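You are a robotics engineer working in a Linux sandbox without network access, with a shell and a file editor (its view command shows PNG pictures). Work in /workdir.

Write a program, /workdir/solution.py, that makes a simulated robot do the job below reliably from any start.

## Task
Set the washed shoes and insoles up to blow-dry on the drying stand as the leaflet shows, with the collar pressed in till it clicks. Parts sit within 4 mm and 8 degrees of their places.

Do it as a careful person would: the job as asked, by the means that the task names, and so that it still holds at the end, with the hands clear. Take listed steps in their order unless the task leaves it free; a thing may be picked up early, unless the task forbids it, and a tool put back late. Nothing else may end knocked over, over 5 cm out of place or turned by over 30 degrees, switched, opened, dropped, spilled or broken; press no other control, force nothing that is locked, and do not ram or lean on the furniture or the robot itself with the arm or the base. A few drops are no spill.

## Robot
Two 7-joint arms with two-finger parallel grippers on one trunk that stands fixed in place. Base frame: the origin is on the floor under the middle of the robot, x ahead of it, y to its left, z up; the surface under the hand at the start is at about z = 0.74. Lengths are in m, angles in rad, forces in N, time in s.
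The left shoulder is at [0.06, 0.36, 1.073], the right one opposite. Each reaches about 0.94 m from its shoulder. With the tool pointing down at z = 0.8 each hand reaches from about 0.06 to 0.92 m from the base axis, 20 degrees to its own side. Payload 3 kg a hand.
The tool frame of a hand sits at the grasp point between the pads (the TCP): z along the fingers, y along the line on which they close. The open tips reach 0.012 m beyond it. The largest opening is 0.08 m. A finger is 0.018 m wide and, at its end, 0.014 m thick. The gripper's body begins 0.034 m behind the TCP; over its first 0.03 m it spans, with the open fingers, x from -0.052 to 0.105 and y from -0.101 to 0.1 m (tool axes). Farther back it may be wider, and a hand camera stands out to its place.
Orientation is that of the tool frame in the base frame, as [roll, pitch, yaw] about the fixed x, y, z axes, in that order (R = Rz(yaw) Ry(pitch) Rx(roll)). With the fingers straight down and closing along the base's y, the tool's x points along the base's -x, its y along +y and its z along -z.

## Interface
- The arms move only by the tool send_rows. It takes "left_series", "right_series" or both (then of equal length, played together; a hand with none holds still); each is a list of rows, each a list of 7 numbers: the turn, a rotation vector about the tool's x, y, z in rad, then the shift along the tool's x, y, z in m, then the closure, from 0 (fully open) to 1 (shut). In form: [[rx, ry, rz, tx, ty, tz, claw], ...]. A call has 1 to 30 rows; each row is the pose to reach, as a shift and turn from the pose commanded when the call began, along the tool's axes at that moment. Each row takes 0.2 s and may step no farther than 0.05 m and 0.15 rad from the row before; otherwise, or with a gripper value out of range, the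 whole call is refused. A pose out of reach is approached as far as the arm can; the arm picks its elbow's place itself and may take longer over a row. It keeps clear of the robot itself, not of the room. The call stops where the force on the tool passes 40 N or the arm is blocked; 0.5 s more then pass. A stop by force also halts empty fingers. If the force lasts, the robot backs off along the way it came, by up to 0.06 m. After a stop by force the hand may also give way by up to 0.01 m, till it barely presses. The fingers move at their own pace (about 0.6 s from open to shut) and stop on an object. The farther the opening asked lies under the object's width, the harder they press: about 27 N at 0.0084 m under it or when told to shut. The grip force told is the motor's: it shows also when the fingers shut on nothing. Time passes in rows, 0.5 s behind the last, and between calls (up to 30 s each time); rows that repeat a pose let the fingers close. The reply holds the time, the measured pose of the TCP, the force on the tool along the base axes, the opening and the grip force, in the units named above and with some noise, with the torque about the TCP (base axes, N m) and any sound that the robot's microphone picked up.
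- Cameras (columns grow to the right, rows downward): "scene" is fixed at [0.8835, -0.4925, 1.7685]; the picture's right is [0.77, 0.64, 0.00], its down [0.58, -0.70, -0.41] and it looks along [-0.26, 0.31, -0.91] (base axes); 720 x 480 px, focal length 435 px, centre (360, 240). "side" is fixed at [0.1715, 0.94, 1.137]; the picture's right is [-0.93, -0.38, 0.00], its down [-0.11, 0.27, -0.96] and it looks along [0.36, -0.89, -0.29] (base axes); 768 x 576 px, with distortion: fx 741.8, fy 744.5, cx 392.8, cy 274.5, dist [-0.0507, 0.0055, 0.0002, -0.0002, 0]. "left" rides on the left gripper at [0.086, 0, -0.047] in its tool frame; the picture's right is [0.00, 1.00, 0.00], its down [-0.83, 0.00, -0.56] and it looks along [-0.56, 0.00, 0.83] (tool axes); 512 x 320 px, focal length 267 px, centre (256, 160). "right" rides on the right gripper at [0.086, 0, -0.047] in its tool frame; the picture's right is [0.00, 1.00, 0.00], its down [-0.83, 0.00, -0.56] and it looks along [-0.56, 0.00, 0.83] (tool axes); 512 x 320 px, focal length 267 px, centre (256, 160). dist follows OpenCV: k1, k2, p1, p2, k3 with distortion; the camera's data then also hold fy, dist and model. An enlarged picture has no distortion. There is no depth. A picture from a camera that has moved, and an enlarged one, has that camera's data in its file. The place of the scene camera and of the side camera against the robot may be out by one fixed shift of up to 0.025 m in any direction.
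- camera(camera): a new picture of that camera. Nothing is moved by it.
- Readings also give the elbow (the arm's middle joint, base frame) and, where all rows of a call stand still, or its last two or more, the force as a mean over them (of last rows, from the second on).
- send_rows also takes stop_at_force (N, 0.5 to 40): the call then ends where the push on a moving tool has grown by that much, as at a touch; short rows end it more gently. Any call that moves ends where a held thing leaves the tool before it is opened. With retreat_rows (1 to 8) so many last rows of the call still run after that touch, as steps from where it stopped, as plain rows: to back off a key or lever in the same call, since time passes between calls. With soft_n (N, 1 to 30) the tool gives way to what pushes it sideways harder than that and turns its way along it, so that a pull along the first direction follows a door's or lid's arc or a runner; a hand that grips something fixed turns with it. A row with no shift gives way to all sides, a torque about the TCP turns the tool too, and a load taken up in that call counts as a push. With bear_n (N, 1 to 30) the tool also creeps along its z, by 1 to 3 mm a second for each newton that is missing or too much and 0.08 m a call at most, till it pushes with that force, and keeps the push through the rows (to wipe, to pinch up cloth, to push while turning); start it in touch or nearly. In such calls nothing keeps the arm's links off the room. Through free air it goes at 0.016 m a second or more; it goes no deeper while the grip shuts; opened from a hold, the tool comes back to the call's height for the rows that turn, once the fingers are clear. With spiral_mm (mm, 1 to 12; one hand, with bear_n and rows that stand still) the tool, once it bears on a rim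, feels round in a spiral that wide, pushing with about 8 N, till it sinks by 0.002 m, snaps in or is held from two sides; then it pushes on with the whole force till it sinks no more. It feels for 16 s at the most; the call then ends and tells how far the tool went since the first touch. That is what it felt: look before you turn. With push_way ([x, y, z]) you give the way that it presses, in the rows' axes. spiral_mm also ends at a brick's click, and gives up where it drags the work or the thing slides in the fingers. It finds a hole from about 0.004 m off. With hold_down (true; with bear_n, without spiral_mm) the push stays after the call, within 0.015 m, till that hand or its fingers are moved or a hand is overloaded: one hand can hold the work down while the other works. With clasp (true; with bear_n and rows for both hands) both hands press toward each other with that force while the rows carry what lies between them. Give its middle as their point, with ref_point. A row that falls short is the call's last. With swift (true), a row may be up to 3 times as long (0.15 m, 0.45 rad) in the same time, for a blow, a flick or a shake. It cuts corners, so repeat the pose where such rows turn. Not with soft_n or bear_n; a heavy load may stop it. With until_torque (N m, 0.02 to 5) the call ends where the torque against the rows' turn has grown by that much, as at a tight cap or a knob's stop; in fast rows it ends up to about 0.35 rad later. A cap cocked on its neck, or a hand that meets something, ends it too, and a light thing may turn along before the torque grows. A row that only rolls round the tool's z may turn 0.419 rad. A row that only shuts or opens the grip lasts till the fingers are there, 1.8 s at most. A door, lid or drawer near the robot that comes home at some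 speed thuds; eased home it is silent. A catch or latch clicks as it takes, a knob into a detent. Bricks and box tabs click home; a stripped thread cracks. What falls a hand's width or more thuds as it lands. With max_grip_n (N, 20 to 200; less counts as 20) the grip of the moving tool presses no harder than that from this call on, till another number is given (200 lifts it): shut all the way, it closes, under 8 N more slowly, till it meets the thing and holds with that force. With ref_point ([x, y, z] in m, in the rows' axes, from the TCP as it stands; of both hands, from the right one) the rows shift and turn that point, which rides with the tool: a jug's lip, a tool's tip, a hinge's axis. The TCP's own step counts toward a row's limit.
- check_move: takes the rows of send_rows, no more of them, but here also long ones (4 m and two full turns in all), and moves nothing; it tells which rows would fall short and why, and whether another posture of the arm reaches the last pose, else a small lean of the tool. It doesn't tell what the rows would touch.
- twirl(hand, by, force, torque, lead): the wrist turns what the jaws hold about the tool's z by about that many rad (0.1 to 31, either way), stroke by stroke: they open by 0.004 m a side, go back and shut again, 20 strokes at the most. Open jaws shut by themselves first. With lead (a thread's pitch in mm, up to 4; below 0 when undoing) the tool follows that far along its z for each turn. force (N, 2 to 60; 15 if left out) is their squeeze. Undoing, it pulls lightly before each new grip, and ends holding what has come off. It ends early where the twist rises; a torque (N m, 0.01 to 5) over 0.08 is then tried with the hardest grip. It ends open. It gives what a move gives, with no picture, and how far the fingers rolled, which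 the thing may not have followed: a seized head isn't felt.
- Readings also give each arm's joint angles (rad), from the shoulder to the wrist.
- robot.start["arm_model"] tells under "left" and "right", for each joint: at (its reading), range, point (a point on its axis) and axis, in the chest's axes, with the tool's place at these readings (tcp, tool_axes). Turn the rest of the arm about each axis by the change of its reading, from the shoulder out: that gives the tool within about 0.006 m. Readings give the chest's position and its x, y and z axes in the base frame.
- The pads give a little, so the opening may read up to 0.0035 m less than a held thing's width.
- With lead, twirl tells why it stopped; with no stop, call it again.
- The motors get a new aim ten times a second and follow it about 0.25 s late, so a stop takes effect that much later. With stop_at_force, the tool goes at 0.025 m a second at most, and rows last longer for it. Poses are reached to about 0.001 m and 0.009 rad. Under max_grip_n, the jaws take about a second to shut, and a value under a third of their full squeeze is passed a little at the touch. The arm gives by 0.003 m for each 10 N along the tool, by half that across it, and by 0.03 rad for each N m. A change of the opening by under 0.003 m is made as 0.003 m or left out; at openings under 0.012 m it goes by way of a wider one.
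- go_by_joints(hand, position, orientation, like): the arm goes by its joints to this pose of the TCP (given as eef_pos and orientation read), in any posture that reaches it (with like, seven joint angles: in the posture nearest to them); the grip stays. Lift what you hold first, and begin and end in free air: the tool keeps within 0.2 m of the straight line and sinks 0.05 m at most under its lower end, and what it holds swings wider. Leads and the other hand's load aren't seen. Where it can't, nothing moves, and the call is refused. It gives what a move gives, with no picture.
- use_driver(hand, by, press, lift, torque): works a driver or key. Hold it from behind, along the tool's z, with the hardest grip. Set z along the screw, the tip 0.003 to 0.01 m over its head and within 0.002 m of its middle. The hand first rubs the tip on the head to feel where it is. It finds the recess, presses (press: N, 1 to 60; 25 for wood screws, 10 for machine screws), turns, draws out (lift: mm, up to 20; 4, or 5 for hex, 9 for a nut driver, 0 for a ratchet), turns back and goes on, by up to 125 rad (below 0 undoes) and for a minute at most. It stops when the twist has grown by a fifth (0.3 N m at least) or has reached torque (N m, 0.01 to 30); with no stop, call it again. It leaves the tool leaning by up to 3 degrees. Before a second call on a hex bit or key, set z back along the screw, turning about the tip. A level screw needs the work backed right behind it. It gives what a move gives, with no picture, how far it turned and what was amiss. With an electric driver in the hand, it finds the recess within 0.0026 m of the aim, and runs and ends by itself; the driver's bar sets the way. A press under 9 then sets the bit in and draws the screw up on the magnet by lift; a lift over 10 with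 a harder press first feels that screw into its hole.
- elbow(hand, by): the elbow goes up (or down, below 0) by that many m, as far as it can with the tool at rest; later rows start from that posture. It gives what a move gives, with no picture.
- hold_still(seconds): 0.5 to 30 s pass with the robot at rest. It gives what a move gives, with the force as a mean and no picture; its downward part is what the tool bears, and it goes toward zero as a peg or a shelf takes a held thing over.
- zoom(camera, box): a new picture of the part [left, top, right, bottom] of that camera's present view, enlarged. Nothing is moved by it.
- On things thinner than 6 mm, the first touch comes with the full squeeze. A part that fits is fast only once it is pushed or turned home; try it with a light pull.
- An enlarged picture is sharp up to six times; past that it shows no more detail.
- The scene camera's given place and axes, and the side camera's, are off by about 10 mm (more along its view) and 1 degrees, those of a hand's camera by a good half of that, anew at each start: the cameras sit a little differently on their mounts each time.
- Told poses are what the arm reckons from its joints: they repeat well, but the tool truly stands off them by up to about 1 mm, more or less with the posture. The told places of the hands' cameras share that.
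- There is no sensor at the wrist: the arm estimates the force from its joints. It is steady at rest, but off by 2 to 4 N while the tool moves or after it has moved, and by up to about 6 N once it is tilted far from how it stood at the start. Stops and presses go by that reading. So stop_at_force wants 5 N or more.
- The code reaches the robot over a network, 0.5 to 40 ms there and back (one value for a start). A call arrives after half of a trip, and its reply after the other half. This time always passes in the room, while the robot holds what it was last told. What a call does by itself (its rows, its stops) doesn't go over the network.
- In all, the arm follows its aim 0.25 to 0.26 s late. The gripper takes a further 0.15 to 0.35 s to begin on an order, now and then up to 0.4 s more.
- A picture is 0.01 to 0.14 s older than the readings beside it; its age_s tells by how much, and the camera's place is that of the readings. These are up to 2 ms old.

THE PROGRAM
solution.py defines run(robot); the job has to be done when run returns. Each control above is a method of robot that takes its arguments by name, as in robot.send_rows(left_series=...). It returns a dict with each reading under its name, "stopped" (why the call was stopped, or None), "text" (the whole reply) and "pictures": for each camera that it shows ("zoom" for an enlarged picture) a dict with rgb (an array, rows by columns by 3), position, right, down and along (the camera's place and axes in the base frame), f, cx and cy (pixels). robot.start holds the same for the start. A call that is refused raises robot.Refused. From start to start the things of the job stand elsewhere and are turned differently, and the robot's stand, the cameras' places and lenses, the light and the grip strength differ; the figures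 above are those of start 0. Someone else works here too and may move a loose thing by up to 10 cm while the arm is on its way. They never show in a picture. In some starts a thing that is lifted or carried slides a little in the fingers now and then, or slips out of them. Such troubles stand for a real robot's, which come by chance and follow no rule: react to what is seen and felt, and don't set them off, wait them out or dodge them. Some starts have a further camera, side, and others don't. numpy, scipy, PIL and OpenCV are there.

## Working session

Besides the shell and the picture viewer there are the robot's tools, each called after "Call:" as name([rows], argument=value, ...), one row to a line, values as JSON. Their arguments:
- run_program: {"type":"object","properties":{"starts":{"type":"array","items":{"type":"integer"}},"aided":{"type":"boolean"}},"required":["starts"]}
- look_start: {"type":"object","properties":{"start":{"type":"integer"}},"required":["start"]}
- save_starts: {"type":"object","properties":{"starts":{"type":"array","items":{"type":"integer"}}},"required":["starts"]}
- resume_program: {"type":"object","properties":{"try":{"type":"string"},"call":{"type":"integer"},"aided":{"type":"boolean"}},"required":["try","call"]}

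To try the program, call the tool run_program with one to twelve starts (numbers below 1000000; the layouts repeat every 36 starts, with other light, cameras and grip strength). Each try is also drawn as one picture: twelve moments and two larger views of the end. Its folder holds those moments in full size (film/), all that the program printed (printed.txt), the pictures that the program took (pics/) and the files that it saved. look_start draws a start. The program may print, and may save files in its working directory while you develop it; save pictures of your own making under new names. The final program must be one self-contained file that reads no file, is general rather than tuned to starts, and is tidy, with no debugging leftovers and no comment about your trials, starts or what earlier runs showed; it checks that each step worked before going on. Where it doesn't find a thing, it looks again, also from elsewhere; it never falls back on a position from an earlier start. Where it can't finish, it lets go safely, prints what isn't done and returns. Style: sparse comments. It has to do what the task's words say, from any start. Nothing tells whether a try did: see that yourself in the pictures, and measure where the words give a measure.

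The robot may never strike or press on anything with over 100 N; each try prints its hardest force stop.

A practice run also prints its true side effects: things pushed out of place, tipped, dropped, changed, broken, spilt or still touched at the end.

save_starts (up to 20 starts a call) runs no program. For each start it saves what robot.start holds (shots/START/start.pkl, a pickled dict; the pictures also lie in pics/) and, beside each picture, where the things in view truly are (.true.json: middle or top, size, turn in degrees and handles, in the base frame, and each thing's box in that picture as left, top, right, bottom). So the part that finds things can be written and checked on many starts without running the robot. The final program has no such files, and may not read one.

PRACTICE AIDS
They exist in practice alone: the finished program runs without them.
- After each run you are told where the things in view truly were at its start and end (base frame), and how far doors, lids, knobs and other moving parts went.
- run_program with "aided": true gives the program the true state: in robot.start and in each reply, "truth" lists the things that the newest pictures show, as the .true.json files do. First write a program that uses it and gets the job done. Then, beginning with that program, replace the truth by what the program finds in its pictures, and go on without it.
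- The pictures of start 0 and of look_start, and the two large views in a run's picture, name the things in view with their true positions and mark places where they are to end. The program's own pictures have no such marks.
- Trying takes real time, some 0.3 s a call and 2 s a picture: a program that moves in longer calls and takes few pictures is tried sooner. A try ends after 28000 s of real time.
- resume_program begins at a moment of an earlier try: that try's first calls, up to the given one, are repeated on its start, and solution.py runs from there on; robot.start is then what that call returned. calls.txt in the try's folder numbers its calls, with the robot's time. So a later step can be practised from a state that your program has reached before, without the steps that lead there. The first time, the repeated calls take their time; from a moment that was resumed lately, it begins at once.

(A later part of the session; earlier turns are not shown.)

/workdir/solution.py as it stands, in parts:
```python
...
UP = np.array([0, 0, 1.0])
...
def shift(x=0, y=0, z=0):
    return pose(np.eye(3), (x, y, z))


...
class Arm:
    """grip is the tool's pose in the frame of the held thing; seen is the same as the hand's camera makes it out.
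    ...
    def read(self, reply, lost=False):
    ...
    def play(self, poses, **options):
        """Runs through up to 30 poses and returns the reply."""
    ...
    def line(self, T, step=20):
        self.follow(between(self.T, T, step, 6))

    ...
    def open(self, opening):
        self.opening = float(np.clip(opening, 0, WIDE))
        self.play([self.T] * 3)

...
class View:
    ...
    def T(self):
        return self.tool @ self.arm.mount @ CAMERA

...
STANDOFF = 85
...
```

View /workdir/tmp/h1.png

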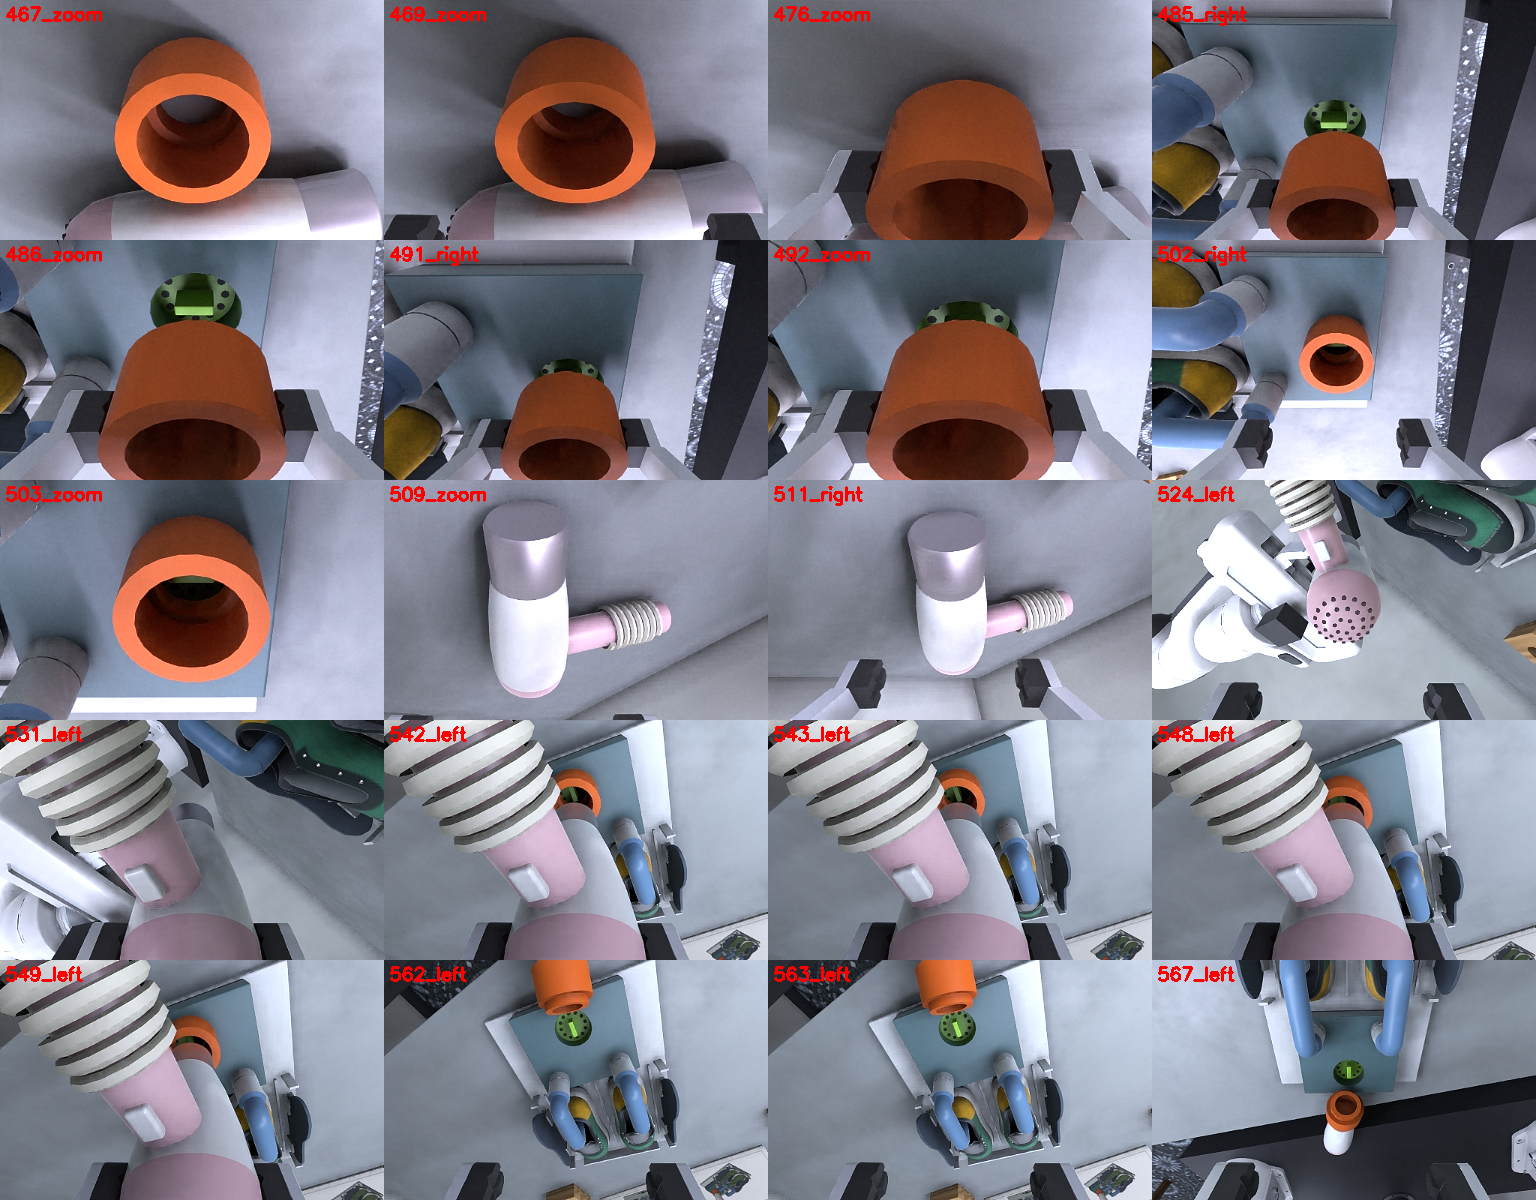

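```bash
cd /workdir && cat src/b_arm.py; grep -n "DRYER\|COLLAR" src/d_things.py src/f_plan.py
```

```text
# ---------------------------------------------------------------- arms

SHOULDER = {'left': np.array([60, 360, 333.0]), 'right': np.array([60, -360, 333.0])}
CAMERA = pose(np.transpose([[0, 1, 0], [-0.8271, 0, -0.5621], [-0.5621, 0, 0.8271]]), (86, 0, -47))
WIDE = 80


def posture(side, T):
    """Joint angles with the elbow up for tool poses T, with the wrist, the elbow and the wrist's distance."""
    x, z = T[..., :3, 0], T[..., :3, 2]
    wrist = hub = T[..., :3, 3] - 207 * z
    for _ in range(6):
        line = wrist - SHOULDER[side]
        way, span = unit(line), np.clip(length(line), 200, 719.3)
        left = unit(np.cross(UP, way))
        above = np.cross(way, left)
        dip = np.arccos((span ** 2 + 392.8 ** 2 - 326.6 ** 2) / (2 * span * 392.8)) + 0.2116
        forearm = way * np.cos(dip)[..., None] - above * np.sin(dip)[..., None]
        bend = np.cross(forearm, z)
        bent_back = (dot(bend, left) < 0) & (dot(forearm, z) > 0.88)
        hinge = bend * np.where(bent_back, -1, 1)[..., None] + 0.15 * left
        hinge = unit(hinge - z * dot(hinge, z)[..., None])
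        out = np.cross(z, hinge)
        wrist = hub - 88 * out
    rise = np.arccos((span ** 2 + 326.6 ** 2 - 392.8 ** 2) / (2 * span * 326.6))
    elbow = SHOULDER[side] + 326.6 * (way * np.cos(rise)[..., None] + above * np.sin(rise)[..., None])
    sign = 1 if side == 'right' else -1
    joints = np.stack([sign * np.arctan2(way[..., 1], way[..., 0]), np.arccos(way[..., 2]) - rise - 0.2554, 0 * dip,
                       dip + rise + 0.2554, sign * np.arctan2(dot(hinge, np.cross(forearm, left)), dot(hinge, left)),
                       np.arctan2(dot(forearm, out), dot(forearm, z)),
                       wrap(sign * np.arctan2(dot(x, hinge), -dot(x, out)) + 0.785) - 0.785], -1)
    return joints, wrist, elbow, length(wrist - SHOULDER[side])


def excess(value, easy, scale):
    return (np.maximum(value - easy, 0) / scale) ** 2


def strain(side, T, reach=715):
    """How awkward the tool poses are for the arm: 0 is easy, inf is out of reach."""
    joints, wrist, _, span = posture(side, T)
    across, roll, bend, spin = joints[..., 0], abs(joints[..., 4]), joints[..., 5], abs(joints[..., 6] + 0.785)
    cost = (excess(span, 690, 14) + excess(spin, 2.1, 0.3) + excess(280, wrist[..., 0], 25) + excess(across, 0.95, 0.1)
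            + 0.1 * spin + 0.5 * roll ** 2 + excess(roll, 1.5, 0.2))
    fine = (span < reach) & (span > 270) & (wrist[..., 0] > 200) & (across < 1.25)
    return np.where(fine & (spin < 2.7) & (roll < 2.1) & (bend > -0.35) & (bend < 2.8), cost, np.inf)


def sweep(side, A, B):
    """Poses on the straight line from A to B that turn the hand the way its joints would."""
    ends = np.array([A, B])
    joints = posture(side, ends)[0]
    joints[:, ::2] *= 1 if side == 'right' else -1

    def blend(pair, steps):
        return np.linspace(pair[0], pair[1], steps + 1)

    def turns(steps):
        q = blend(joints, steps)
        R = Rotation.from_euler('ZY', np.c_[q[:, 0], q[:, 1] + q[:, 3]]) * Rotation.from_euler('ZYZ', q[:, 4:])
        errors = (R[[0, -1]].inv() * Rotation.from_matrix(ends[:, :3, :3])).as_rotvec()
        return R * Rotation.from_rotvec(blend(errors, steps))

    R = turns(20)
    steps = int(max(apart(A, B)[0] / 35, 20 * (R[:-1].inv() * R[1:]).magnitude().max() / 0.125)) + 1
    return list(map(pose, turns(steps).as_matrix(), blend(ends[:, :3, 3], steps)))[1:]


def hand_boxes(opening):
    """The hand as boxes (low and high corner) in the tool frame; the fingers come first."""
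    g = opening / 2
    finger = [((-9, g, -7), (9, g + 13.5, 12)), ((-10, g + 2, -17), (10, g + 19, -7)),
              ((-10.5, g + 3, -34), (10.5, g + 26, -17))]
    other = [((a[0], -b[1], a[2]), (b[0], -a[1], b[2])) for a, b in finger]
    return np.array([*finger, *other, ((-20, -101, -55), (20, 101, -34)), ((-32, -103, -100), (32, 103, -55)),
                     ((-53, -19, -82), (-20, 19, -43)), ((20, -24, -100), (112, 24, -35)),
                     ((-55, -55, -290), (55, 55, -100))], float)


def hand_corners(opening):
    boxes = hand_boxes(opening)
    return np.vstack([boxes[:, pick, (0, 1, 2)] for pick in itertools.product((0, 1), repeat=3)])


@functools.cache
def hand_mesh(opening):
    """The hand without its wrist, in the tool frame."""
    return Mesh(*[block(*(low + high)[:2] / 2, *(high - low)[:2] / 2, (low[2], high[2]), 'w')
                  for low, high in hand_boxes(opening)[:-1]])


def hand_gap(points, opening):
    """The least distance, up to 30 mm, from the hand to points given in the tool frame."""
    points = points[(points[:, 2] < 42) & (points[:, 2] > -320) & (abs(points[:, 1]) < 133)
                    & (abs(points[:, 0] - 28) < 114)]
    gap = 30.0
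    for low, high in hand_boxes(opening):
        outside = np.maximum(low - points, points - high)
        outside = outside[outside.max(1) < gap]
        if len(outside):
            gap = min(gap, (length(np.maximum(outside, 0)) + np.minimum(outside.max(1), 0)).min())
    return gap


class Arm:
    """grip is the tool's pose in the frame of the held thing; seen is the same as the hand's camera makes it out.

    width is the gap at which the fingers first held it.
    unsure tells that the other hand should look at it too, and strange that this hand did not recognise it.
    """

    def __init__(self, robot, side, sounds):
        self.robot, self.side, self.sounds, self.partner = robot, side, sounds, None
        self.mount, self.white, self.opening = np.eye(4), None, WIDE
        self.held = self.grasp = self.grip = self.seen = self.width = None
        self.unsure = self.strange = False
        self.read(robot.start)

    def read(self, reply, lost=False):
        side = self.side
        self.T = pose(Rotation.from_euler('xyz', reply[side + '_orientation']).as_matrix(),
                      1000 * np.array(reply[side + '_eef_pos']) - TABLE)
        self.gap = 1000 * reply[side + '_finger_gap']
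        self.force = np.array(reply[side + '_contact_force'])
        self.joints = np.array(reply[side + '_joint angles'])
        self.sounds += re.findall(r'\b(snap|pop)\b', reply['text'])
        if self.held:
            self.held.T = self.T @ inv(self.grip)
            if lost or not self.grips(self.grasp):
                thing, self.held = self.held, None
                raise Slip(f'the {thing.kind.name} slipped out of the fingers', thing)

    def play(self, poses, **options):
        """Runs through up to 30 poses and returns the reply."""
        steps = [untwist(inv(self.T) @ T) for T in poses[:30]]
        rows = [[*map(float, six[3:]), *map(float, six[:3] / 1000), 1 - self.opening / WIDE] for six in steps]
        reply = self.robot.send_rows(**{self.side + '_series': rows}, **options)
        self.read(reply, 'left the tool' in (reply['stopped'] or ''))
        self.partner.read(reply)
        return reply

    def follow(self, poses):
        """Runs through the poses and raises Mishap if that is cut short."""
        for start in range(0, len(poses), 26):
            part = poses[start:start + 26]
            stopped = self.play(between(self.T, part[0], 45, 8) + part[1:])['stopped']
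            if stopped or np.greater(apart(self.T, part[-1]), (24, 10)).any():
                raise Mishap(f'the {self.side} arm did not get there: {stopped or "out of reach"}')

    def line(self, T, step=20):
        self.follow(between(self.T, T, step, 6))

    def settle(self, T):
        for _ in range(3):
            distance, angle = apart(self.T, T)
            if distance < 0.3 and angle < 0.2:
                break
            self.follow(between(self.T, T, 10, 3) + [T])

    def feel(self, T, force, step=4):
        """Moves slowly towards T and tells whether it met something on the way."""
        return bool(self.play(between(self.T, T, step, 3), stop_at_force=force)['stopped'])

    def open(self, opening):
        self.opening = float(np.clip(opening, 0, WIDE))
        self.play([self.T] * 3)

    @property
    def load(self):
        """Points on the held thing, in the tool frame."""
        return apply(inv(self.grip), self.held.mesh.cloud[::3]) if self.held else None

    def grips(self, grasp):
        return self.gap > max(1.2, 0.7 * grasp.width - 2)

    def assume(self, T):
        """Goes by the joints, if it can, into the posture with the elbow up for the tool pose."""
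        with contextlib.suppress(self.robot.Refused):
            self.read(self.robot.go_by_joints(
                hand=self.side, position=((T[:3, 3] + TABLE) / 1000).tolist(),
                orientation=Rotation.from_matrix(T[:3, :3]).as_euler('xyz').tolist(),
                like=posture(self.side, T)[0].tolist()))

    def untangle(self):
        """If the wrist has wound up to the end of a joint, lifts the arm from the shoulder and straightens it aloft."""
        if max(abs(self.joints[4]), abs(self.joints[6] + 0.785)) < 2.8:
            return
        shoulder = SHOULDER[self.side]
        axis = unit(np.cross(self.T[:3, 3] - shoulder, UP))
        swing = shift(*shoulder) @ twist(np.r_[0, 0, 0, 0.09 * axis]) @ shift(*-shoulder)
        for _ in range(15):
            if self.T[2, 3] < 370:
                self.play(between(self.T, swing @ self.T, 10, 6), stop_at_force=15)
                log('  rise', self.T[:3, 3], self.joints)
        if self.T[2, 3] > 250:
            self.assume(shift(520, shoulder[1] / 2, 400) @ DOWN)

    def picture(self, thing=None, margin=15):
        """A picture of the hand's camera, enlarged to the thing if one is given."""
        if thing is not None:
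            points = apply(inv(self.T @ self.mount @ CAMERA) @ thing.T, thing.mesh.vertices)
            depth = np.maximum(points[:, 2:], 20)
            pixels = np.clip(points[:, :2] / depth * 266.7, (-256, -160), (256, 160))
            low, high = pixels.min(0), pixels.max(0)
            half = max(((high - low) / 2 + margin * 266.7 / depth.mean()) / (1.6, 1)) * np.array([1.6, 1])
            if half[1] < 130:
                half = np.maximum(half, (64, 40))
                middle = np.clip((low + high) / 2 + (256, 160), half, (512, 320) - half)
                reply = self.robot.zoom(camera=self.side, box=np.r_[middle - half, middle + half].tolist())
                return View(self, reply['pictures']['zoom'])
        return View(self, self.robot.camera(camera=self.side)['pictures'][self.side])
src/d_things.py:84:        if self.kind is DRYER or max(dot(self.T[2, :3], rest[2, :3]) for rest in self.kind.rests) < 0.9999:
src/d_things.py:123:COLLAR = Kind('collar', 1, collar_mesh(), 'o', 0.95,
src/d_things.py:126:DRYER = Kind('dryer', 1, dryer_mesh(), 'p', 0.9,
src/d_things.py:138:DRYER.alike = [turn(z=yaw) for yaw in (0, -6, 6, -12, 12, -20, 20, -30, 30, -42, 42)]
src/d_things.py:146:KINDS = (LEAFLET, STAND, HOLDER, RACK, SHOE, INSOLE, SPOUT, CARTRIDGE, COLLAR, DRYER, JOINER)
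src/d_things.py:167:         [Seat(COLLAR, 132, 0, 34, 8, 25)],
src/d_things.py:168:         [Seat(DRYER, 132, 0, 46, 28, 8, (3.2, 3), LIST)]]
src/d_things.py:171:IN_HOLDER = Seat(DRYER, 0, 0, 7, 29, sag=LIST)
src/d_things.py:172:IN_COLLAR = Seat(DRYER, 132, 0, 46, 28, sag=LIST)
```

View /workdir/runs/092_start360/film/09_695s.png

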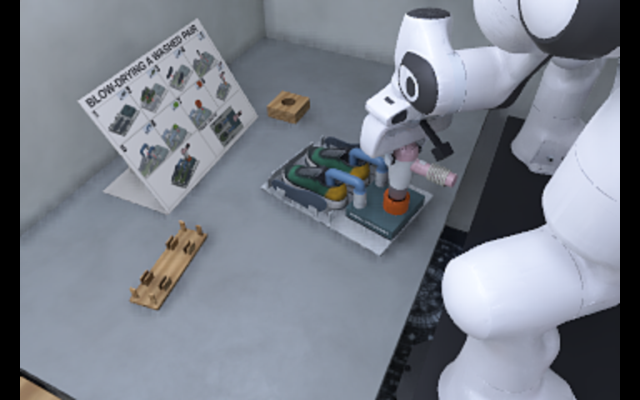

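```bash
cd /workdir && cat src/z_dev.py; cat build.sh; sed -n 100,185p src/d_things.py; grep -n "def collar_mesh" -A14 src/*.py; grep -n "def dryer_mesh" -A24 src/*.py
```

```text
# ---------------------------------------------------------------- development only
import pickle, time, traceback, warnings; warnings.filterwarnings('ignore')
np.set_printoptions(suppress=True, precision=2, linewidth=200)
NAMES = {'drying stand': STAND, 'leaflet': LEAFLET, 'wooden insole holder': RACK, 'wooden dryer holder': HOLDER,
         'washed green shoe': SHOE, 'washed insole': INSOLE, 'pipe joiner': JOINER, 'air spout': SPOUT,
         'scent cartridge': CARTRIDGE, 'dryer collar': COLLAR, 'travel hair dryer': DRYER}
FUMBLE = []
DEV = dict(n=0, t=0, truth={}, views=[])
LOG = open('log.txt', 'w') if __name__ != 'solution' else None
def log(*a): print('[%d %.0fs]' % (DEV['n'], DEV['t']), *a, file=LOG, flush=True)
def six(T):
    return np.r_[T[:3, 3], Rotation.from_matrix(T[:3, :3]).as_euler('xyz', degrees=True)].round(1)
def truth_of(thing):
    c = [(np.array(t['centre']) * 1000 - TABLE, t) for t in DEV.get('now') or [] if NAMES.get(t['name']) is thing.kind]
    if not c: return ''
    p, t = min(c, key=lambda c: length(c[0] - thing.middle))
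    return 'truth-est %s tilt %s/%.0f' % (((p - thing.middle) @ thing.T[:3, :3]).round(1), t['tilt'], np.degrees(np.arccos(min(1, thing.T[2, 2]))))
class Spy:
    def __init__(s, robot):
        s.robot, s.start, s.Refused = robot, robot.start, robot.Refused
        s.note(robot.start)
    def note(s, r):
        DEV['t'] = r.get('time', DEV['t'])
        if r.get('truth') and r.get('pictures'):
            job = DEV.get('job')
            for t in r['truth']:
                c = np.array(t['centre']) * 1000 - TABLE
                mine = [length(th.middle - c) for th in job.all(NAMES.get(t['name']))] if job else []
                key = (t['name'], tuple(c.round(-1)))
                if mine and min(mine) > 8 and key not in DEV['truth']:
                    DEV['truth'][key] = 1; log('TRUTH off', t['name'], round(min(mine), 1), c, t['yaw'], t['tilt'])
            DEV['now'] = r['truth']; DEV.setdefault('alltruth', []).extend(r['truth'])
    def __getattr__(s, name):
        def call(**kw):
            DEV['n'] += 1
            try: r = getattr(s.robot, name)(**kw)
            except s.Refused as e: log('REFUSED', name, str(e)[:200]); raise
            s.note(r)
            opts = {k: v for k, v in kw.items() if 'series' not in k}
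            if name == 'send_rows':
                side = 'left' if 'left_series' in kw else 'right'
                snd = [l for l in r['text'].split('\n') if 'sound' in l.lower() or 'heard' in l.lower()]
                if 'spiral_mm' in kw: log('  SPIRAL', [l for l in r['text'].split('\n') if not l.startswith(('left', 'right', 'time', 'chest', 'truth'))][:4])
                if r['stopped'] or 'bear_n' in kw or snd:
                    log('  rows', {k: v for k, v in opts.items() if k != 'push_way'}, 'F', np.array(r[side + '_contact_force']), 'gap', r[side + '_finger_gap'], 'STOP', (r['stopped'] or '').replace('the force on the tool changed by as much as was asked; the commanded pose now lies on the row', 'FORCE#').split('#')[0][:250], snd)
                if not r['stopped'] and 'short' in r['text']: log('  SHORT', [l[:300] for l in r['text'].split('\n') if 'short' in l])
                if False:
                    DEV['shown'] = 1; log({k: v for k, v in r.items() if k not in ('truth', 'pictures', 'arm_model') and 'left' not in k and 'right' not in k and k != 'text'}); log(r['text'][:300])
            if name == 'elbow': log('  elbow', kw['hand'], r['stopped'], DEV.get('q' + kw['hand']), '->', np.array(r[kw['hand'] + '_joint angles']), r['text'][:100].split('\n')[0])
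            if name == 'go_by_joints':
                log('  unwind', kw['hand'], r['stopped'], DEV.get('q' + kw['hand']), '->', np.array(r[kw['hand'] + '_joint angles']), 'off %.1f' % length(1e3 * (np.array(r[kw['hand'] + '_eef_pos']) - kw['position'])))
            for sd in SIDES:
                if sd + '_joint angles' in r:
                    DEV['q' + sd] = q = np.array(r[sd + '_joint angles']); DEV['drift'] = max(DEV.get('drift', 0), abs(q[2]))
            return r
        return call
_fit = fit
def fit(thing, views, others, reaches, spread, frame=None):
    before = thing.T.copy()
    q = _fit(thing, views, others, reaches, spread, frame)
    if reaches is not NARROWING: return q
    quiet = frame is not None and (spread[0] == 9 or any(a.held is thing and a.seen is not None for a in DEV['job'].arms.values()))
    if quiet and q < DEV.get(('q', DEV['n']), 0): return q
    DEV['q', DEV['n']] = q
    if frame is None:
        key = ('f', DEV['n'], id(thing))
        if q < DEV.get(key, -1) + 0.05: return q
        DEV[key] = q
    if frame is None: log(' fit', thing.kind.name, len(views), 'q %.2f' % q, six(thing.T), 'moved %.1f %.1f' % apart(before, thing.T))
    elif not quiet: log(' grip', thing.kind.name, 'q %.2f' % q, 'delta', six(inv(frame) @ thing.T @ inv(before) @ frame))
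    if len(views) == 1:
        v = views[0]; im = cv2.convertScaleAbs(v.rgb[..., ::-1], alpha=1.2)
        for u in v.project(v.outline(thing, others)[0])[0]: cv2.circle(im, tuple(int(x) for x in (u - 0.5) * 16), 8, (0, 0, 255), -1, cv2.LINE_AA, 4)
        cv2.imwrite('fit_%03d_%s.jpg' % (DEV['n'], thing.kind.name[:6].strip()), im)
    return q
_cal = calibrate
def calibrate(arms, things, views, reaches):
    t0 = time.process_time(); before = [t.T.copy() for t in things]
    _cal(arms, things, views, reaches)
    log('mounts', {a.side: np.r_[a.mount[:3, 3], np.degrees(untwist(a.mount)[3:])] for a in arms}, 'cpu %.1f' % (time.process_time() - t0))
    for t, b in zip(things, before):
      if max(apart(b, t.T)) > 2.5: log('   ', t.kind.name, six(t.T), 'moved %.1f %.1f' % apart(b, t.T))
_pic = Arm.picture
def picture(s, *a):
    v = _pic(s, *a); job = DEV['job']
    DEV['views'].append(dict(n=DEV['n'], side=s.side, T=s.T, gap=s.gap, mount=s.mount, white=s.white, f=v.f, cx=v.centre[0], cy=v.centre[1],
                             png=cv2.imencode('.png', v.rgb)[1].tobytes(), truth=DEV.get('now'),
                             things=[(t.kind.name, t.T.copy(), t is s.held) for t in job.things]))
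    return v
Arm.picture = picture
_init = Job.__init__
def init(s, robot):
    _init(s, robot); DEV['job'] = s
Job.__init__ = init
_open = Arm.open
def open_(s, o):
    _open(s, o); log('  open', s.side, round(o, 1), '-> gap', round(s.gap, 1), 'F', s.force, 'q', s.joints)
Arm.open = open_
_take = Job.take
def take(s, arm, thing, where, grasp, opening):
    log('TAKE', arm.side, thing.kind.name, 'grasp', six(grasp.T @ DOWN), 'opening', opening, 'tool', six(where @ grasp.T @ DOWN))
    if thing.kind.name + '~' in FUMBLE and not any(s.sitter(seat, NEAR) is thing for seat in SEATS):
        for a in np.random.default_rng(int(1e3 * abs(thing.T[0, 3]))).permutation([45, -45]).tolist() + [35, -35]:
            g = Grasp(grasp.T @ turn(y=a), grasp.width, 9, 0)
            if thing.kind.admits(g.T, opening) and s.room(thing).toll(arm.side, where @ g.T, opening, grasp.width) < 20:
                done = _take(s, arm, thing, where, g, opening)
                if done:
                    FUMBLE.remove(thing.kind.name + '~'); log('TWISTED', a)
                    s.lift(arm); arm.line(shift(z=40) @ arm.T)
                    arm.grasp = grasp; arm.grip = arm.seen = grasp.T @ turn(y=-np.sign(a) * (57 - abs(a))); thing.T = arm.T @ inv(arm.grip)
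                return done
    return _take(s, arm, thing, where, grasp, opening)
Job.take = take
_put = Job.put
def put(s, arm, stop, where, opening):
    log('PUT', six(where), 'tool', six(where @ arm.grip @ DOWN), 'F', arm.force)
    th = arm.held
    if th.kind.name in FUMBLE and stop.seat in SEATS:
        FUMBLE.remove(th.kind.name); rng = np.random.default_rng(int(1e3 * abs(th.T[0, 3])))
        s.lift(arm); room = s.room(th)
        for k in range(300):
            spot = np.r_[th.middle[:2] + rng.uniform() * (s.stand.middle - th.middle)[:2] + rng.normal(size=2) * (30 + k / 2), 0]
            R = twist(np.r_[0, 0, 0, unit(np.r_[rng.normal(size=2), 0]) * np.radians(rng.uniform(35, 70))]) @ pose(th.T[:3, :3], 0)
            R[:3, 3] = spot - R[:3, :3] @ th.mesh.centre; R[2, 3] += 45 - th.mesh.lowest(R)
            if s.table.holds(spot, 110) and spot[0] < 830 and room.to_things([spot + 15 * UP], 200) > th.mesh.radius + 10 and room.toll(arm.side, R @ arm.grip, 80, 80) < 3 and strain(arm.side, R @ arm.grip) < 3: break
        s.go(arm, R @ arm.grip); arm.held = None; arm.open(80); arm.line(arm.T @ shift(z=-60))
        raise Slip('FUMBLED ' + th.kind.name, th)
    if th.kind.name + '+' in FUMBLE and stop.seat in SEATS:
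        FUMBLE.remove(th.kind.name + '+'); a = np.random.default_rng(int(1e3 * abs(th.T[0, 3]))).uniform(0, 6.28)
        where = shift(2.8 * np.cos(a), 2.8 * np.sin(a)) @ where; log('SKEW', (inv(stop.base.T) @ where)[:2, 3] - stop.seat.local[:2, 3])
    _put(s, arm, stop, where, opening)
Job.put = put
_release = Placing.release
def release(s, opening):
    _release(s, opening)
    if s.seat:
        H = s.frame @ s.seat.local @ s.seat.sag
        log('placed', six(inv(H) @ s.thing.T), np.round(s.thing.kind.misfit(s.thing.T, H), 1), truth_of(s.thing))
Placing.release = release
_plan = Job.plan
def plan(s, thing, goal, *a):
    if 'nudge' in FUMBLE and thing.kind is SPOUT and goal.seat and s.sitter(goal.seat, ROUGHLY): return np.inf, []
    return _plan(s, thing, goal, *a)
Job.plan = plan
_bring = Job.bring
def bring(s, seats):
    key = 'shove' + seats[0].kind.name[:3]
    if key in FUMBLE and not s.held():
        FUMBLE.remove(key); rng = np.random.default_rng(int(1e3 * abs(s.stand.T[0, 3])))
        for _ in range(20):
            k = rng.integers(2); sign = rng.choice([-1, 1]); shoe = s.sitter(STEPS[0][k], NEAR)
            seat = Seat(SHOE, 0, 0, 0); seat.local = STEPS[0][k].local @ shift(rng.uniform(-7, 10), sign * rng.uniform(2, 5)) @ turn(z=-sign * rng.uniform(0, 6))
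            cost, carries = s.plan(shoe, s.goal(seat))
            if carries:
                log('SHOVE', k, six(inv(STEPS[0][k].local) @ seat.local), cost)
                s.carry(shoe, *carries[0]); s.tries[STEPS[0][k]] = 1
                raise Jam('SHOVED')
    _bring(s, seats)
Job.bring = bring
_finish = Job.finish
def finish(s):
    _finish(s)
    for seat in SEATS if s.all(STAND) else ():
        t = s.sitter(seat, (30, 40)); log('END', seat.kind.name, t and np.round(seat.kind.misfit(t.T, s.stand.T @ seat.local @ seat.sag), 1))
Job.finish = finish
_run = run
def run(robot):
    t0 = time.time()
    try: _run(Spy(robot))
    except Exception: log(traceback.format_exc()); print(traceback.format_exc()[-120:])
    if 'truth' in robot.start:
        T = {}
        for t in robot.camera(camera='scene')['truth'] + DEV.get('now', []): T.setdefault((t['name'], tuple(t['centre'])), t)
        T = list(T.values()); st = [t for t in T if NAMES[t['name']] is STAND]; out = []
        if st:
            c0 = np.array(st[0]['centre']) * 1000 - TABLE - (0, 0, 21); yaw = st[0]['yaw']
            for mine in DEV['job'].all(STAND):
                c0 = c0 + np.clip(mine.T[:3, 3] - c0, -0.3, 0.3); yaw += np.clip((heading_of(mine.T) - yaw + 180) % 360 - 180, -0.5, 0.5)
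            B = shift(*c0) @ turn(z=yaw)
            for seat in SEATS:
                H = B @ seat.local; want = apply(H, seat.kind.mesh.centre)
                c = [(length(np.array(t['centre']) * 1000 - TABLE - want), k) for k, t in enumerate(T) if NAMES[t['name']] is seat.kind]
                if c:
                    d, k = min(c); t = T[k]; n = 180 if seat.kind is CARTRIDGE else 360
                    dy = 0 if seat.kind.round else (t['yaw'] - st[0]['yaw'] + n / 2) % n - n / 2
                    out.append('%s %.1f/%d/%d' % (seat.kind.name[:3], d, dy, t['tilt']))
                    log('TRUE', seat.kind.name, ((np.array(t['centre']) * 1000 - TABLE - want) @ B[:3, :3]).round(1), dy, t['tilt'])
                else: out.append(seat.kind.name[:3] + ' ?')
        print(' '.join(out)); log('TRUE', ' '.join(out))
    pickle.dump(DEV['views'], open('views.pkl', 'wb'))
    print('real %.0f robot %.0f calls %d q3 %.2f' % (time.time() - t0, DEV['t'], DEV['n'], DEV['drift']))
#!/bin/bash
cd /workdir
if [ "$1" = final ]; then cat src/[a-y]_*.py | grep -vE "^ +log\(" > solution.py; else cat src/[a-z]_*.py > solution.py; [ -n "$1" ] && echo "FUMBLE += '$1'.split(',')" >> solution.py; fi
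python3 -c "import solution"
INSOLE = Kind('insole', 2, insole_mesh(), 'n', 0.7,
              [g for x, z in ((30, 48), (10, 39), (-15, 34), (-35, 33))
               for rise in (0, 10) for g in grasps((x, 0, z + rise), 4, 8, span(30, 15), cost=(x / 20) ** 2 + rise)]
              + [g for x in (-45, -30) for g in around((x, 0, 20.6), 41.2, turn(x=90), (6, 11.3), (0, 180))]
              + around((-15, 0, 20), 4, backs=(12,), pitches=range(45, 316, 15)) + around((62, 0, 42), 4),
              rests=(shift(z=1.95) @ turn(x=90), shift(z=1.95) @ turn(x=-90)))
JOINER = Kind('joiner', 2, joiner_mesh(), 'k', 0.95,
              grasps((0, 0, 53), 20, 9, span(45, 5), per=(10, 10))
              + [g for z, width in ((53, 20), (31, 29), (9, 20))
                 for g in around((0, 0, z), width, backs=(0, 6), pitches=range(30, 181, 15))]
              + around((0, 0, 31), 62, turn(x=90), (0, 4), (0,), cost=10), spins=24)
SPOUT = Kind('spout', 2, spout_mesh(), 'b', 0.85,
             grasps((17, 0, 47), 22, 9, span(45, 15), span(40, 10), per=(10, 10))
             + around((37.5, 0, 20), 28, backs=(6,), pitches=span(45, 15), yaws=(-30, 0, 30))
             + around((37.5, 0, 12), 28, turn(z=90), (0, 6)) + around((-40.6, 0, 18), 22, turn(z=90), (0, 6))
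             + around((-20, 0, 46), 22, turn(x=90), (0, 6)) + around((-20, 0, 46), 22))
CARTRIDGE = Kind('cartridge', 1, cartridge_mesh(), 'l', 0.95,
                 grasps((0, 0, 22), 5.8, 8, span(20, 10), per=(10, 10))
                 + around((0, 0, 22), 5.8, pitches=span(45, 15))
                 + around((0, 0, 22), 19.6, pitches=span(45, 15), yaws=(90,))
                 + [g for back, pitches in ((10.3, (0,)), (12.8, (-15, 15)), (15.3, (-30, 30)))
                    for g in around((0, 0, 3), 44.2, backs=(back,), pitches=pitches, yaws=range(0, 180, 20))]
                 + around((0, 0, 3), 44.2, backs=(0, 8), pitches=range(60, 301, 20), yaws=range(0, 180, 20)), spins=2)
COLLAR = Kind('collar', 1, collar_mesh(), 'o', 0.95,
              grasps((0, 0, 30), 56, 9, span(45, 15), per=(10, 10))
              + around((0, 0, 24), 56, backs=(0, 8), pitches=range(45, 181, 15)), spins=24)
DRYER = Kind('dryer', 1, dryer_mesh(), 'p', 0.9,
             grasps((0, 0, 112), 56.4, 10, span(45, 15), span(30, 15), yaws=(-20, 0, 20), per=(15, 8))
             + [g for side in (-1, 1) for rise in (0, -15, -30, -45) for yaw in span(20, 10)
                for g in grasps((0, 0, 65), 51.5, 9, (side * (90 - rise),), frame=turn(z=90 + yaw), per=(90, 90),
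                                cost=(yaw / 12) ** 2 + (rise / 20) ** 2)]
             + [g for z, width in ((65, 51.5), (112, 56.4)) for side in (-90, 90) for g in around(
                 (0, 0, z), width, turn(z=90), (7,), side + span(45, 15), span(27, 9))]
             + [g for roll in (-110, -90, -70, 70, 90, 110)
                for g in around((75, 0, 97), 34.5, turn(x=roll, y=-3.75), (0, 6), span(45, 15), cost=12)]
             + around((0, 0, 15), 40, backs=(0, 6), pitches=range(60, 181, 20), yaws=range(0, 360, 30), cost=20),
             rests=(shift(z=19.5) @ turn(84.9, 6.1), shift(z=19.5) @ turn(-84.9, 6.1)))
CARTRIDGE.alike = [turn(z=yaw) for yaw in range(0, 180, 30)]
DRYER.alike = [turn(z=yaw) for yaw in (0, -6, 6, -12, 12, -20, 20, -30, 30, -42, 42)]
SPOUT.alike = [shift(37.5) @ turn(z=yaw) @ shift(-37.5) for yaw in (0, -10, 10)]
SPOUT.reversals = [shift(-3.1) @ turn(z=180)]
LEAFLET.alike = [shift(x, y) for x in span(20, 20) for y in span(16, 16)]
RACK.alike = [shift(y=y) @ turn(z=yaw) for y in (-4, 0, 4) for yaw in (-3, 0, 3)]
# Grasps for a shoe under a spout; the camera has the better view from the heel's side.
UNDER_SPOUT = [Grasp(g.T, width, 6, g.cost + 8 * (g.T[0, 0] < 0)) for x, z, width in ((-10, 35, 55), (-18, 33, 56.5))
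               for g in grasps((x, 0, z), width, 6, (-30, -25, -20, -15), span(6, 6), per=(30, 6))]
KINDS = (LEAFLET, STAND, HOLDER, RACK, SHOE, INSOLE, SPOUT, CARTRIDGE, COLLAR, DRYER, JOINER)


class Seat:
    """A place for a kind of thing on a base.

    depth is how far the thing sinks in, push how hard it is pressed home and sag how it settles when let go.
    """

    def __init__(self, kind, x, y, z, depth=0, push=0, leeway=(3.4, 7), sag=np.eye(4)):
        self.kind, self.local, self.depth, self.push, self.sag = kind, shift(x, y, z), depth, push, sag
        self.leeway = np.array(leeway)


DROOP = shift(37.5, 0, -8.6) @ turn(y=-4) @ shift(-37.5, 0, 8.6)
LIST = shift(20) @ turn(y=1.8) @ shift(-20)
STEPS = [[Seat(SHOE, -60, y, 12, leeway=(2.3, 2.5)) for y in (-44, 44)],
         [Seat(INSOLE, -60.3, y, 12, 20, leeway=(2.2, 10)) for y in (-102.4, 102.4)],
         [Seat(JOINER, 68, y, 18, 24, 10) for y in (-44, 44)],
         [Seat(SPOUT, 30.5, y, 56, 24, 10, (2.2, 1.6), DROOP) for y in (-44, 44)],
         [Seat(CARTRIDGE, 132, 0, 18, 24, 6, (3, 5))],
         [Seat(COLLAR, 132, 0, 34, 8, 25)],
         [Seat(DRYER, 132, 0, 46, 28, 8, (3.2, 3), LIST)]]
SEATS = [seat for seats in STEPS for seat in seats]
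COVERS = dict(zip(STEPS[2] + STEPS[4], STEPS[3] + STEPS[5]))
IN_HOLDER = Seat(DRYER, 0, 0, 7, 29, sag=LIST)
IN_COLLAR = Seat(DRYER, 132, 0, 46, 28, sag=LIST)
IN_RACK = [Seat(INSOLE, -3, y, 10, 20) for y in (-20, 20)]
SPINS = np.array([turn(z=yaw) for yaw in range(0, 360, 15)])
src/a_geometry.py:278:def collar_mesh():
src/a_geometry.py-279-    return Mesh(lathe([(16, 0), (22.4, 0), (22.4, 8), (28, 8), (28, 40), (20.3, 40), (20.3, 12), (16, 12), (16, 0)],
src/a_geometry.py-280-                      'o'))
src/a_geometry.py-281-
src/a_geometry.py-282-
src/a_geometry.py-283-def dryer_mesh():
src/a_geometry.py-284-    barrel = lathe([(0, 0), (20, 0), (20, 30), (20.6, 30.5), (25.6, 62), (27.8, 90), (28.2, 111.8), (26, 126),
src/a_geometry.py-285-                    (19.4, 135.5), (10, 138.1), (0, 139.3)], 'mmmwwwpppp')
src/a_geometry.py-286-    handle = lathe([(13.45, 20), (13.45, 63.5), (17.25, 63.5), (17.25, 101), (13.45, 101), (13.45, 112.7),
src/a_geometry.py-287-                    (0, 112.7)], 'pcccpp', sides=16)
src/a_geometry.py-288-    return Mesh(barrel, moved(handle, shift(z=92.35) @ turn(y=86.25)), block(43, 0, 7, 4, (108, 112), 'w'))
src/a_geometry.py-289-
src/a_geometry.py-290-
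src/a_geometry.py-291-def rack_mesh():
src/a_geometry.py-292-    return Mesh(block(0, 0, 100, 32, (0, 10), 'd'),
src/a_geometry.py:283:def dryer_mesh():
src/a_geometry.py-284-    barrel = lathe([(0, 0), (20, 0), (20, 30), (20.6, 30.5), (25.6, 62), (27.8, 90), (28.2, 111.8), (26, 126),
src/a_geometry.py-285-                    (19.4, 135.5), (10, 138.1), (0, 139.3)], 'mmmwwwpppp')
src/a_geometry.py-286-    handle = lathe([(13.45, 20), (13.45, 63.5), (17.25, 63.5), (17.25, 101), (13.45, 101), (13.45, 112.7),
src/a_geometry.py-287-                    (0, 112.7)], 'pcccpp', sides=16)
src/a_geometry.py-288-    return Mesh(barrel, moved(handle, shift(z=92.35) @ turn(y=86.25)), block(43, 0, 7, 4, (108, 112), 'w'))
src/a_geometry.py-289-
src/a_geometry.py-290-
src/a_geometry.py-291-def rack_mesh():
src/a_geometry.py-292-    return Mesh(block(0, 0, 100, 32, (0, 10), 'd'),
src/a_geometry.py-293-                *[part for y in (-20, 20) for part in slot(y, 10, (-50.2, 45.2), (-91.4, 91.4), 'd')])
src/a_geometry.py-294-
src/a_geometry.py-295-
src/a_geometry.py-296-def holder_mesh():
src/a_geometry.py-297-    return Mesh(block(0, 0, 45, 45, (0, 36), 'd'), lathe([(20.6, 36.05), (0, 36.05)], 'h'))
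src/a_geometry.py-298-
src/a_geometry.py-299-
src/a_geometry.py-300-def leaflet_mesh():
src/a_geometry.py-301-    return Mesh(moved(block(0, 150, 210, 150, (-1, 0), 'c'), shift(0, -95.5, 2) @ turn(x=61.3)),
src/a_geometry.py-302-                moved(block(0, 134, 210, 134, (0, 1), 'c'), shift(0, 96.5, 0) @ turn(x=100.3)))
```

```bash
cd /workdir && mkdir -p exp && cat > exp/rel.py <<'EOF'

def tell(robot, label, r=None):
    if r is not None:
        print(label, 'text:', [l[:200] for l in r['text'].split('\n') if not l.startswith(('left', 'right', 'time', 'chest', 'truth'))][:3])
    c = robot.camera(camera='scene')
    for t in c['truth']:
        if t['name'] in ('travel hair dryer', 'dryer collar'):
            print('   ', label, t['name'], (np.array(t['centre']) * 1000).round(1), t['yaw'], t['tilt'])
    print('   ', label, 'F', c['left_contact_force'], 'Q', c['left_ft_torque'], 'gap', c['left_finger_gap'], 'grip', c['left_grip_force'], c['left_eef_pos'], c['left_orientation'])

def run(robot):
    sounds = []
    arm, other = Arm(robot, 'left', sounds), Arm(robot, 'right', sounds)
    arm.partner, other.partner = other, arm
    arm.opening = 0
    print(robot.start['text'][:900])
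    tell(robot, 'start')
    r = arm.play([arm.T] * 8, bear_n=8, push_way=(-UP @ arm.T[:3, :3]).tolist())
    tell(robot, 'bear', r)
    for step in arm.gap + np.array([-3.5, 2.5, 12]):
        arm.opening = step
        r = arm.play([arm.T] * 3)
        tell(robot, 'open %.1f' % step, r)
    arm.line(arm.T @ shift(z=-STANDOFF), 12)
    tell(robot, 'back')
    print(sounds)
EOF
cat bak/final_src22.py exp/rel.py > solution.py; python3 -c "import solution"
```

```text
(no output)
```

Call:
resume_program(try="092_start360", call=507, aided=true)

```text
start 360: the program crashed; ended at 699 s after 1 calls; force stops 0; side effects: air dryer is still touched; picture: runs/093_start360/film.png
truly, at the start (base frame, m): drying stand middle [0.454, 0.006, 0.761], turned 167.0 degrees; washed green shoe middle [0.485, 0.388, 0.774], turned 102.0 degrees; washed insole middle [0.673, 0.359, 0.782], turned -83.0 degrees; pipe joiner middle [0.561, -0.199, 0.771], turned 19.0 degrees; air spout middle [0.573, -0.433, 0.768], turned -80.0 degrees; washed green shoe middle [0.514, 0.221, 0.774], turned 5.0 degrees; washed insole middle [0.712, 0.363, 0.782], turned -83.0 degrees; pipe joiner middle [0.362, -0.224, 0.771], turned -17.0 degrees; air spout middle [0.717, -0.106, 0.768], turned -76.0 degrees; scent cartridge middle [0.513, -0.264, 0.751], turned -13.0 degrees; travel hair dryer middle [0.813, -0.38, 0.761], turned 40.0 degrees; dryer collar middle [0.733, -0.448, 0.76], turned 90.0 degrees; wooden insole holder middle [0.694, 0.361, 0.76], turned -83.0 degrees; wooden dryer holder middle [0.738, -0.24, 0.758], turned -90.0 degrees; leaflet middle [0.894, 0.035, 0.873], turned -88.0 degrees
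truly, at the end (base frame, m): drying stand middle [0.454, 0.006, 0.761], turned 167.0 degrees; washed green shoe middle [0.502, -0.049, 0.786], turned 167.0 degrees; washed insole middle [0.49, -0.108, 0.784], turned 167.0 degrees; pipe joiner middle [0.399, 0.064, 0.789], turned 65.0 degrees; air spout middle [0.418, -0.03, 0.822], turned 167.0 degrees; washed green shoe middle [0.523, 0.036, 0.786], turned 167.0 degrees; washed insole middle [0.536, 0.094, 0.784], turned 168.0 degrees; pipe joiner middle [0.379, -0.021, 0.789], turned 44.0 degrees; air spout middle [0.437, 0.057, 0.822], turned 169.0 degrees; scent cartridge middle [0.326, 0.035, 0.769], turned 167.0 degrees; travel hair dryer middle [0.283, 0.045, 0.856], turned 168.0 degrees; dryer collar middle [0.326, 0.035, 0.794], turned 136.0 degrees
time: 699.2
left_eef_pos: [0.3242, 0.0354, 0.8991]
left_orientation: [3.124, 0.01, 2.574]
left_contact_force: [-1.3, 1.2, -3.6]
left_ft_torque: [-0.17, -0.04, -0.03]
left_finger_gap: 0.0554
left_grip_force: 44.2
left_joint angles: [0.808, -0.063, 0.086, 2.669, -0.03, 0.532, 0.351]
left_elbow: [0.0981, 0.31, 1.394]
right_eef_pos: [0.4807, -0.3997, 1.1196]
right_orientation: [3.138, 0.002, 1.574]
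right_contact_force: [-1.1, 0.9, 0.3]
right_ft_torque: [-0.11, 0.03, 0.09]
right_finger_gap: 0.0697
right_grip_force: 0.1
right_joint angles: [-0.269, -0.424, 0.155, 2.377, 0.068, 1.182, 1.415]
right_elbow: [0.01, -0.333, 1.3951]
left joints allow a turn about the tool's z of: [4.014, -1.745]
chest position: [-0.0, 0.0, 1.0728]
chest axes: [[1.0, 0.0, 0.0], [0.0, 1.0, 0.0], [0.0, 0.0, 1.0]]
stopped in row 7 (left hand): the force on the tool changed by as much as was asked; the commanded pose now 
    start travel hair dryer [283.  45. 856.] 168.0 1
    start dryer collar [326.  35. 794.] 136.0 0
Traceback (most recent call last):
  File "solution.py", line 2399, in run
    tell(robot, 'start')
    ~~~~^^^^^^^^^^^^^^^^
  File "solution.py", line 2391, in tell
    print('   ', label, 'F', c['left_contact_force'], 'Q', c['left_ft_torque'], 'gap', c['left_finger_gap'], 'grip', c['left_grip_force'], c['left_eef_pos'], c['left_orientation'])
                             ~^^^^^^^^^^^^^^^^^^^^^^
KeyError: 'left_contact_force'
```

```bash
cd /workdir && python3 - <<'EOF'
s=open('exp/rel.py').read()
s=s.replace("    print('   ', label, 'F', c['left_contact_force'], 'Q', c['left_ft_torque'], 'gap', c['left_finger_gap'], 'grip', c['left_grip_force'], c['left_eef_pos'], c['left_orientation'])",
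"    c = r\n    if c: print('   ', label, 'F', c['left_contact_force'], 'Q', c['left_ft_torque'], 'gap', c['left_finger_gap'], 'grip', c['left_grip_force'], c['left_eef_pos'], c['left_orientation'])")
s=s.replace("    print(robot.start['text'][:900])\n","")
open('exp/rel.py','w').write(s)
EOF
cat bak/final_src22.py exp/rel.py > solution.py; python3 -c "import solution"
```

```text
(no output)
```

Call:
resume_program(try="092_start360", call=507, aided=true)

```text
start 360: the program ran to its end; ended at 708 s after 11 calls; force stops 0; side effects: none; picture: runs/094_start360/film.png
truly, at the start (base frame, m): drying stand middle [0.454, 0.006, 0.761], turned 167.0 degrees; washed green shoe middle [0.485, 0.388, 0.774], turned 102.0 degrees; washed insole middle [0.673, 0.359, 0.782], turned -83.0 degrees; pipe joiner middle [0.561, -0.199, 0.771], turned 19.0 degrees; air spout middle [0.573, -0.433, 0.768], turned -80.0 degrees; washed green shoe middle [0.514, 0.221, 0.774], turned 5.0 degrees; washed insole middle [0.712, 0.363, 0.782], turned -83.0 degrees; pipe joiner middle [0.362, -0.224, 0.771], turned -17.0 degrees; air spout middle [0.717, -0.106, 0.768], turned -76.0 degrees; scent cartridge middle [0.513, -0.264, 0.751], turned -13.0 degrees; travel hair dryer middle [0.813, -0.38, 0.761], turned 40.0 degrees; dryer collar middle [0.733, -0.448, 0.76], turned 90.0 degrees; wooden insole holder middle [0.694, 0.361, 0.76], turned -83.0 degrees; wooden dryer holder middle [0.738, -0.24, 0.758], turned -90.0 degrees; leaflet middle [0.894, 0.035, 0.873], turned -88.0 degrees
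truly, at the end (base frame, m): drying stand middle [0.454, 0.006, 0.761], turned 167.0 degrees; washed green shoe middle [0.502, -0.049, 0.786], turned 167.0 degrees; washed insole middle [0.49, -0.109, 0.784], turned 167.0 degrees; pipe joiner middle [0.399, 0.064, 0.789], turned 65.0 degrees; air spout middle [0.418, -0.03, 0.822], turned 167.0 degrees; washed green shoe middle [0.523, 0.036, 0.786], turned 167.0 degrees; washed insole middle [0.536, 0.094, 0.784], turned 168.0 degrees; pipe joiner middle [0.379, -0.021, 0.789], turned 44.0 degrees; air spout middle [0.437, 0.057, 0.822], turned 170.0 degrees; travel hair dryer middle [0.282, 0.045, 0.855], turned 167.0 degrees; dryer collar middle [0.326, 0.035, 0.794], turned 136.0 degrees
    start travel hair dryer [283.  45. 856.] 168.0 1
    start dryer collar [326.  35. 794.] 136.0 0
bear text: []
    bear travel hair dryer [284.  45. 856.] 168.0 1
    bear dryer collar [326.  35. 794.] 136.0 0
    bear F [-2.7, 0.5, 4.0] Q [-0.17, 0.01, -0.03] gap 0.0554 grip 44.8 [0.3248, 0.0354, 0.8988] [3.128, 0.01, 2.574]
open 51.9 text: []
    open 51.9 travel hair dryer [284.  45. 856.] 168.0 1
    open 51.9 dryer collar [326.  35. 794.] 136.0 0
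    open 51.9 F [-2.1, 0.8, -3.1] Q [-0.12, -0.09, -0.02] gap 0.0554 grip 28.0 [0.3247, 0.0355, 0.8991] [3.128, 0.012, 2.574]
open 57.9 text: []
    open 57.9 travel hair dryer [282.  45. 855.] 168.0 2
    open 57.9 dryer collar [326.  35. 794.] 136.0 0
    open 57.9 F [-2.1, 0.6, -0.2] Q [-0.05, -0.12, 0.01] gap 0.0575 grip 0.1 [0.3249, 0.0352, 0.8992] [3.128, 0.012, 2.574]
open 67.4 text: []
    open 67.4 travel hair dryer [282.  45. 855.] 167.0 2
    open 67.4 dryer collar [326.  35. 794.] 136.0 0
    open 67.4 F [-2.0, 0.3, -0.5] Q [-0.03, -0.09, 0.02] gap 0.0674 grip 0.0 [0.3248, 0.0355, 0.899] [3.128, 0.012, 2.574]
    back travel hair dryer [282.  45. 855.] 167.0 2
    back dryer collar [326.  35. 794.] 136.0 0
[]
```

```bash
cd /workdir && cat > exp/see.py <<'EOF'

def tell(robot, label, r=None):
    if r is not None:
        print(label, 'text:', [l[:200] for l in r['text'].split('\n') if not l.startswith(('left', 'right', 'time', 'chest', 'truth'))][:3])
    c = robot.camera(camera='scene')
    for t in c['truth']:
        if t['name'] in ('travel hair dryer', 'dryer collar'):
            print('   ', label, t['name'], (np.array(t['centre']) * 1000).round(1), t['yaw'], t['tilt'])
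    c = r
    if c: print('   ', label, 'F', c['left_contact_force'], 'Q', c['left_ft_torque'], 'gap', c['left_finger_gap'], 'grip', c['left_grip_force'], c['left_eef_pos'], c['left_orientation'])

def run(robot):
    tell(robot, 'start', robot.start)
    for k in range(3):
        tell(robot, 'hold', robot.hold_still(seconds=1))
EOF
cat bak/final_src22.py exp/see.py > solution.py; python3 -c "import solution"
```

```text
(no output)
```

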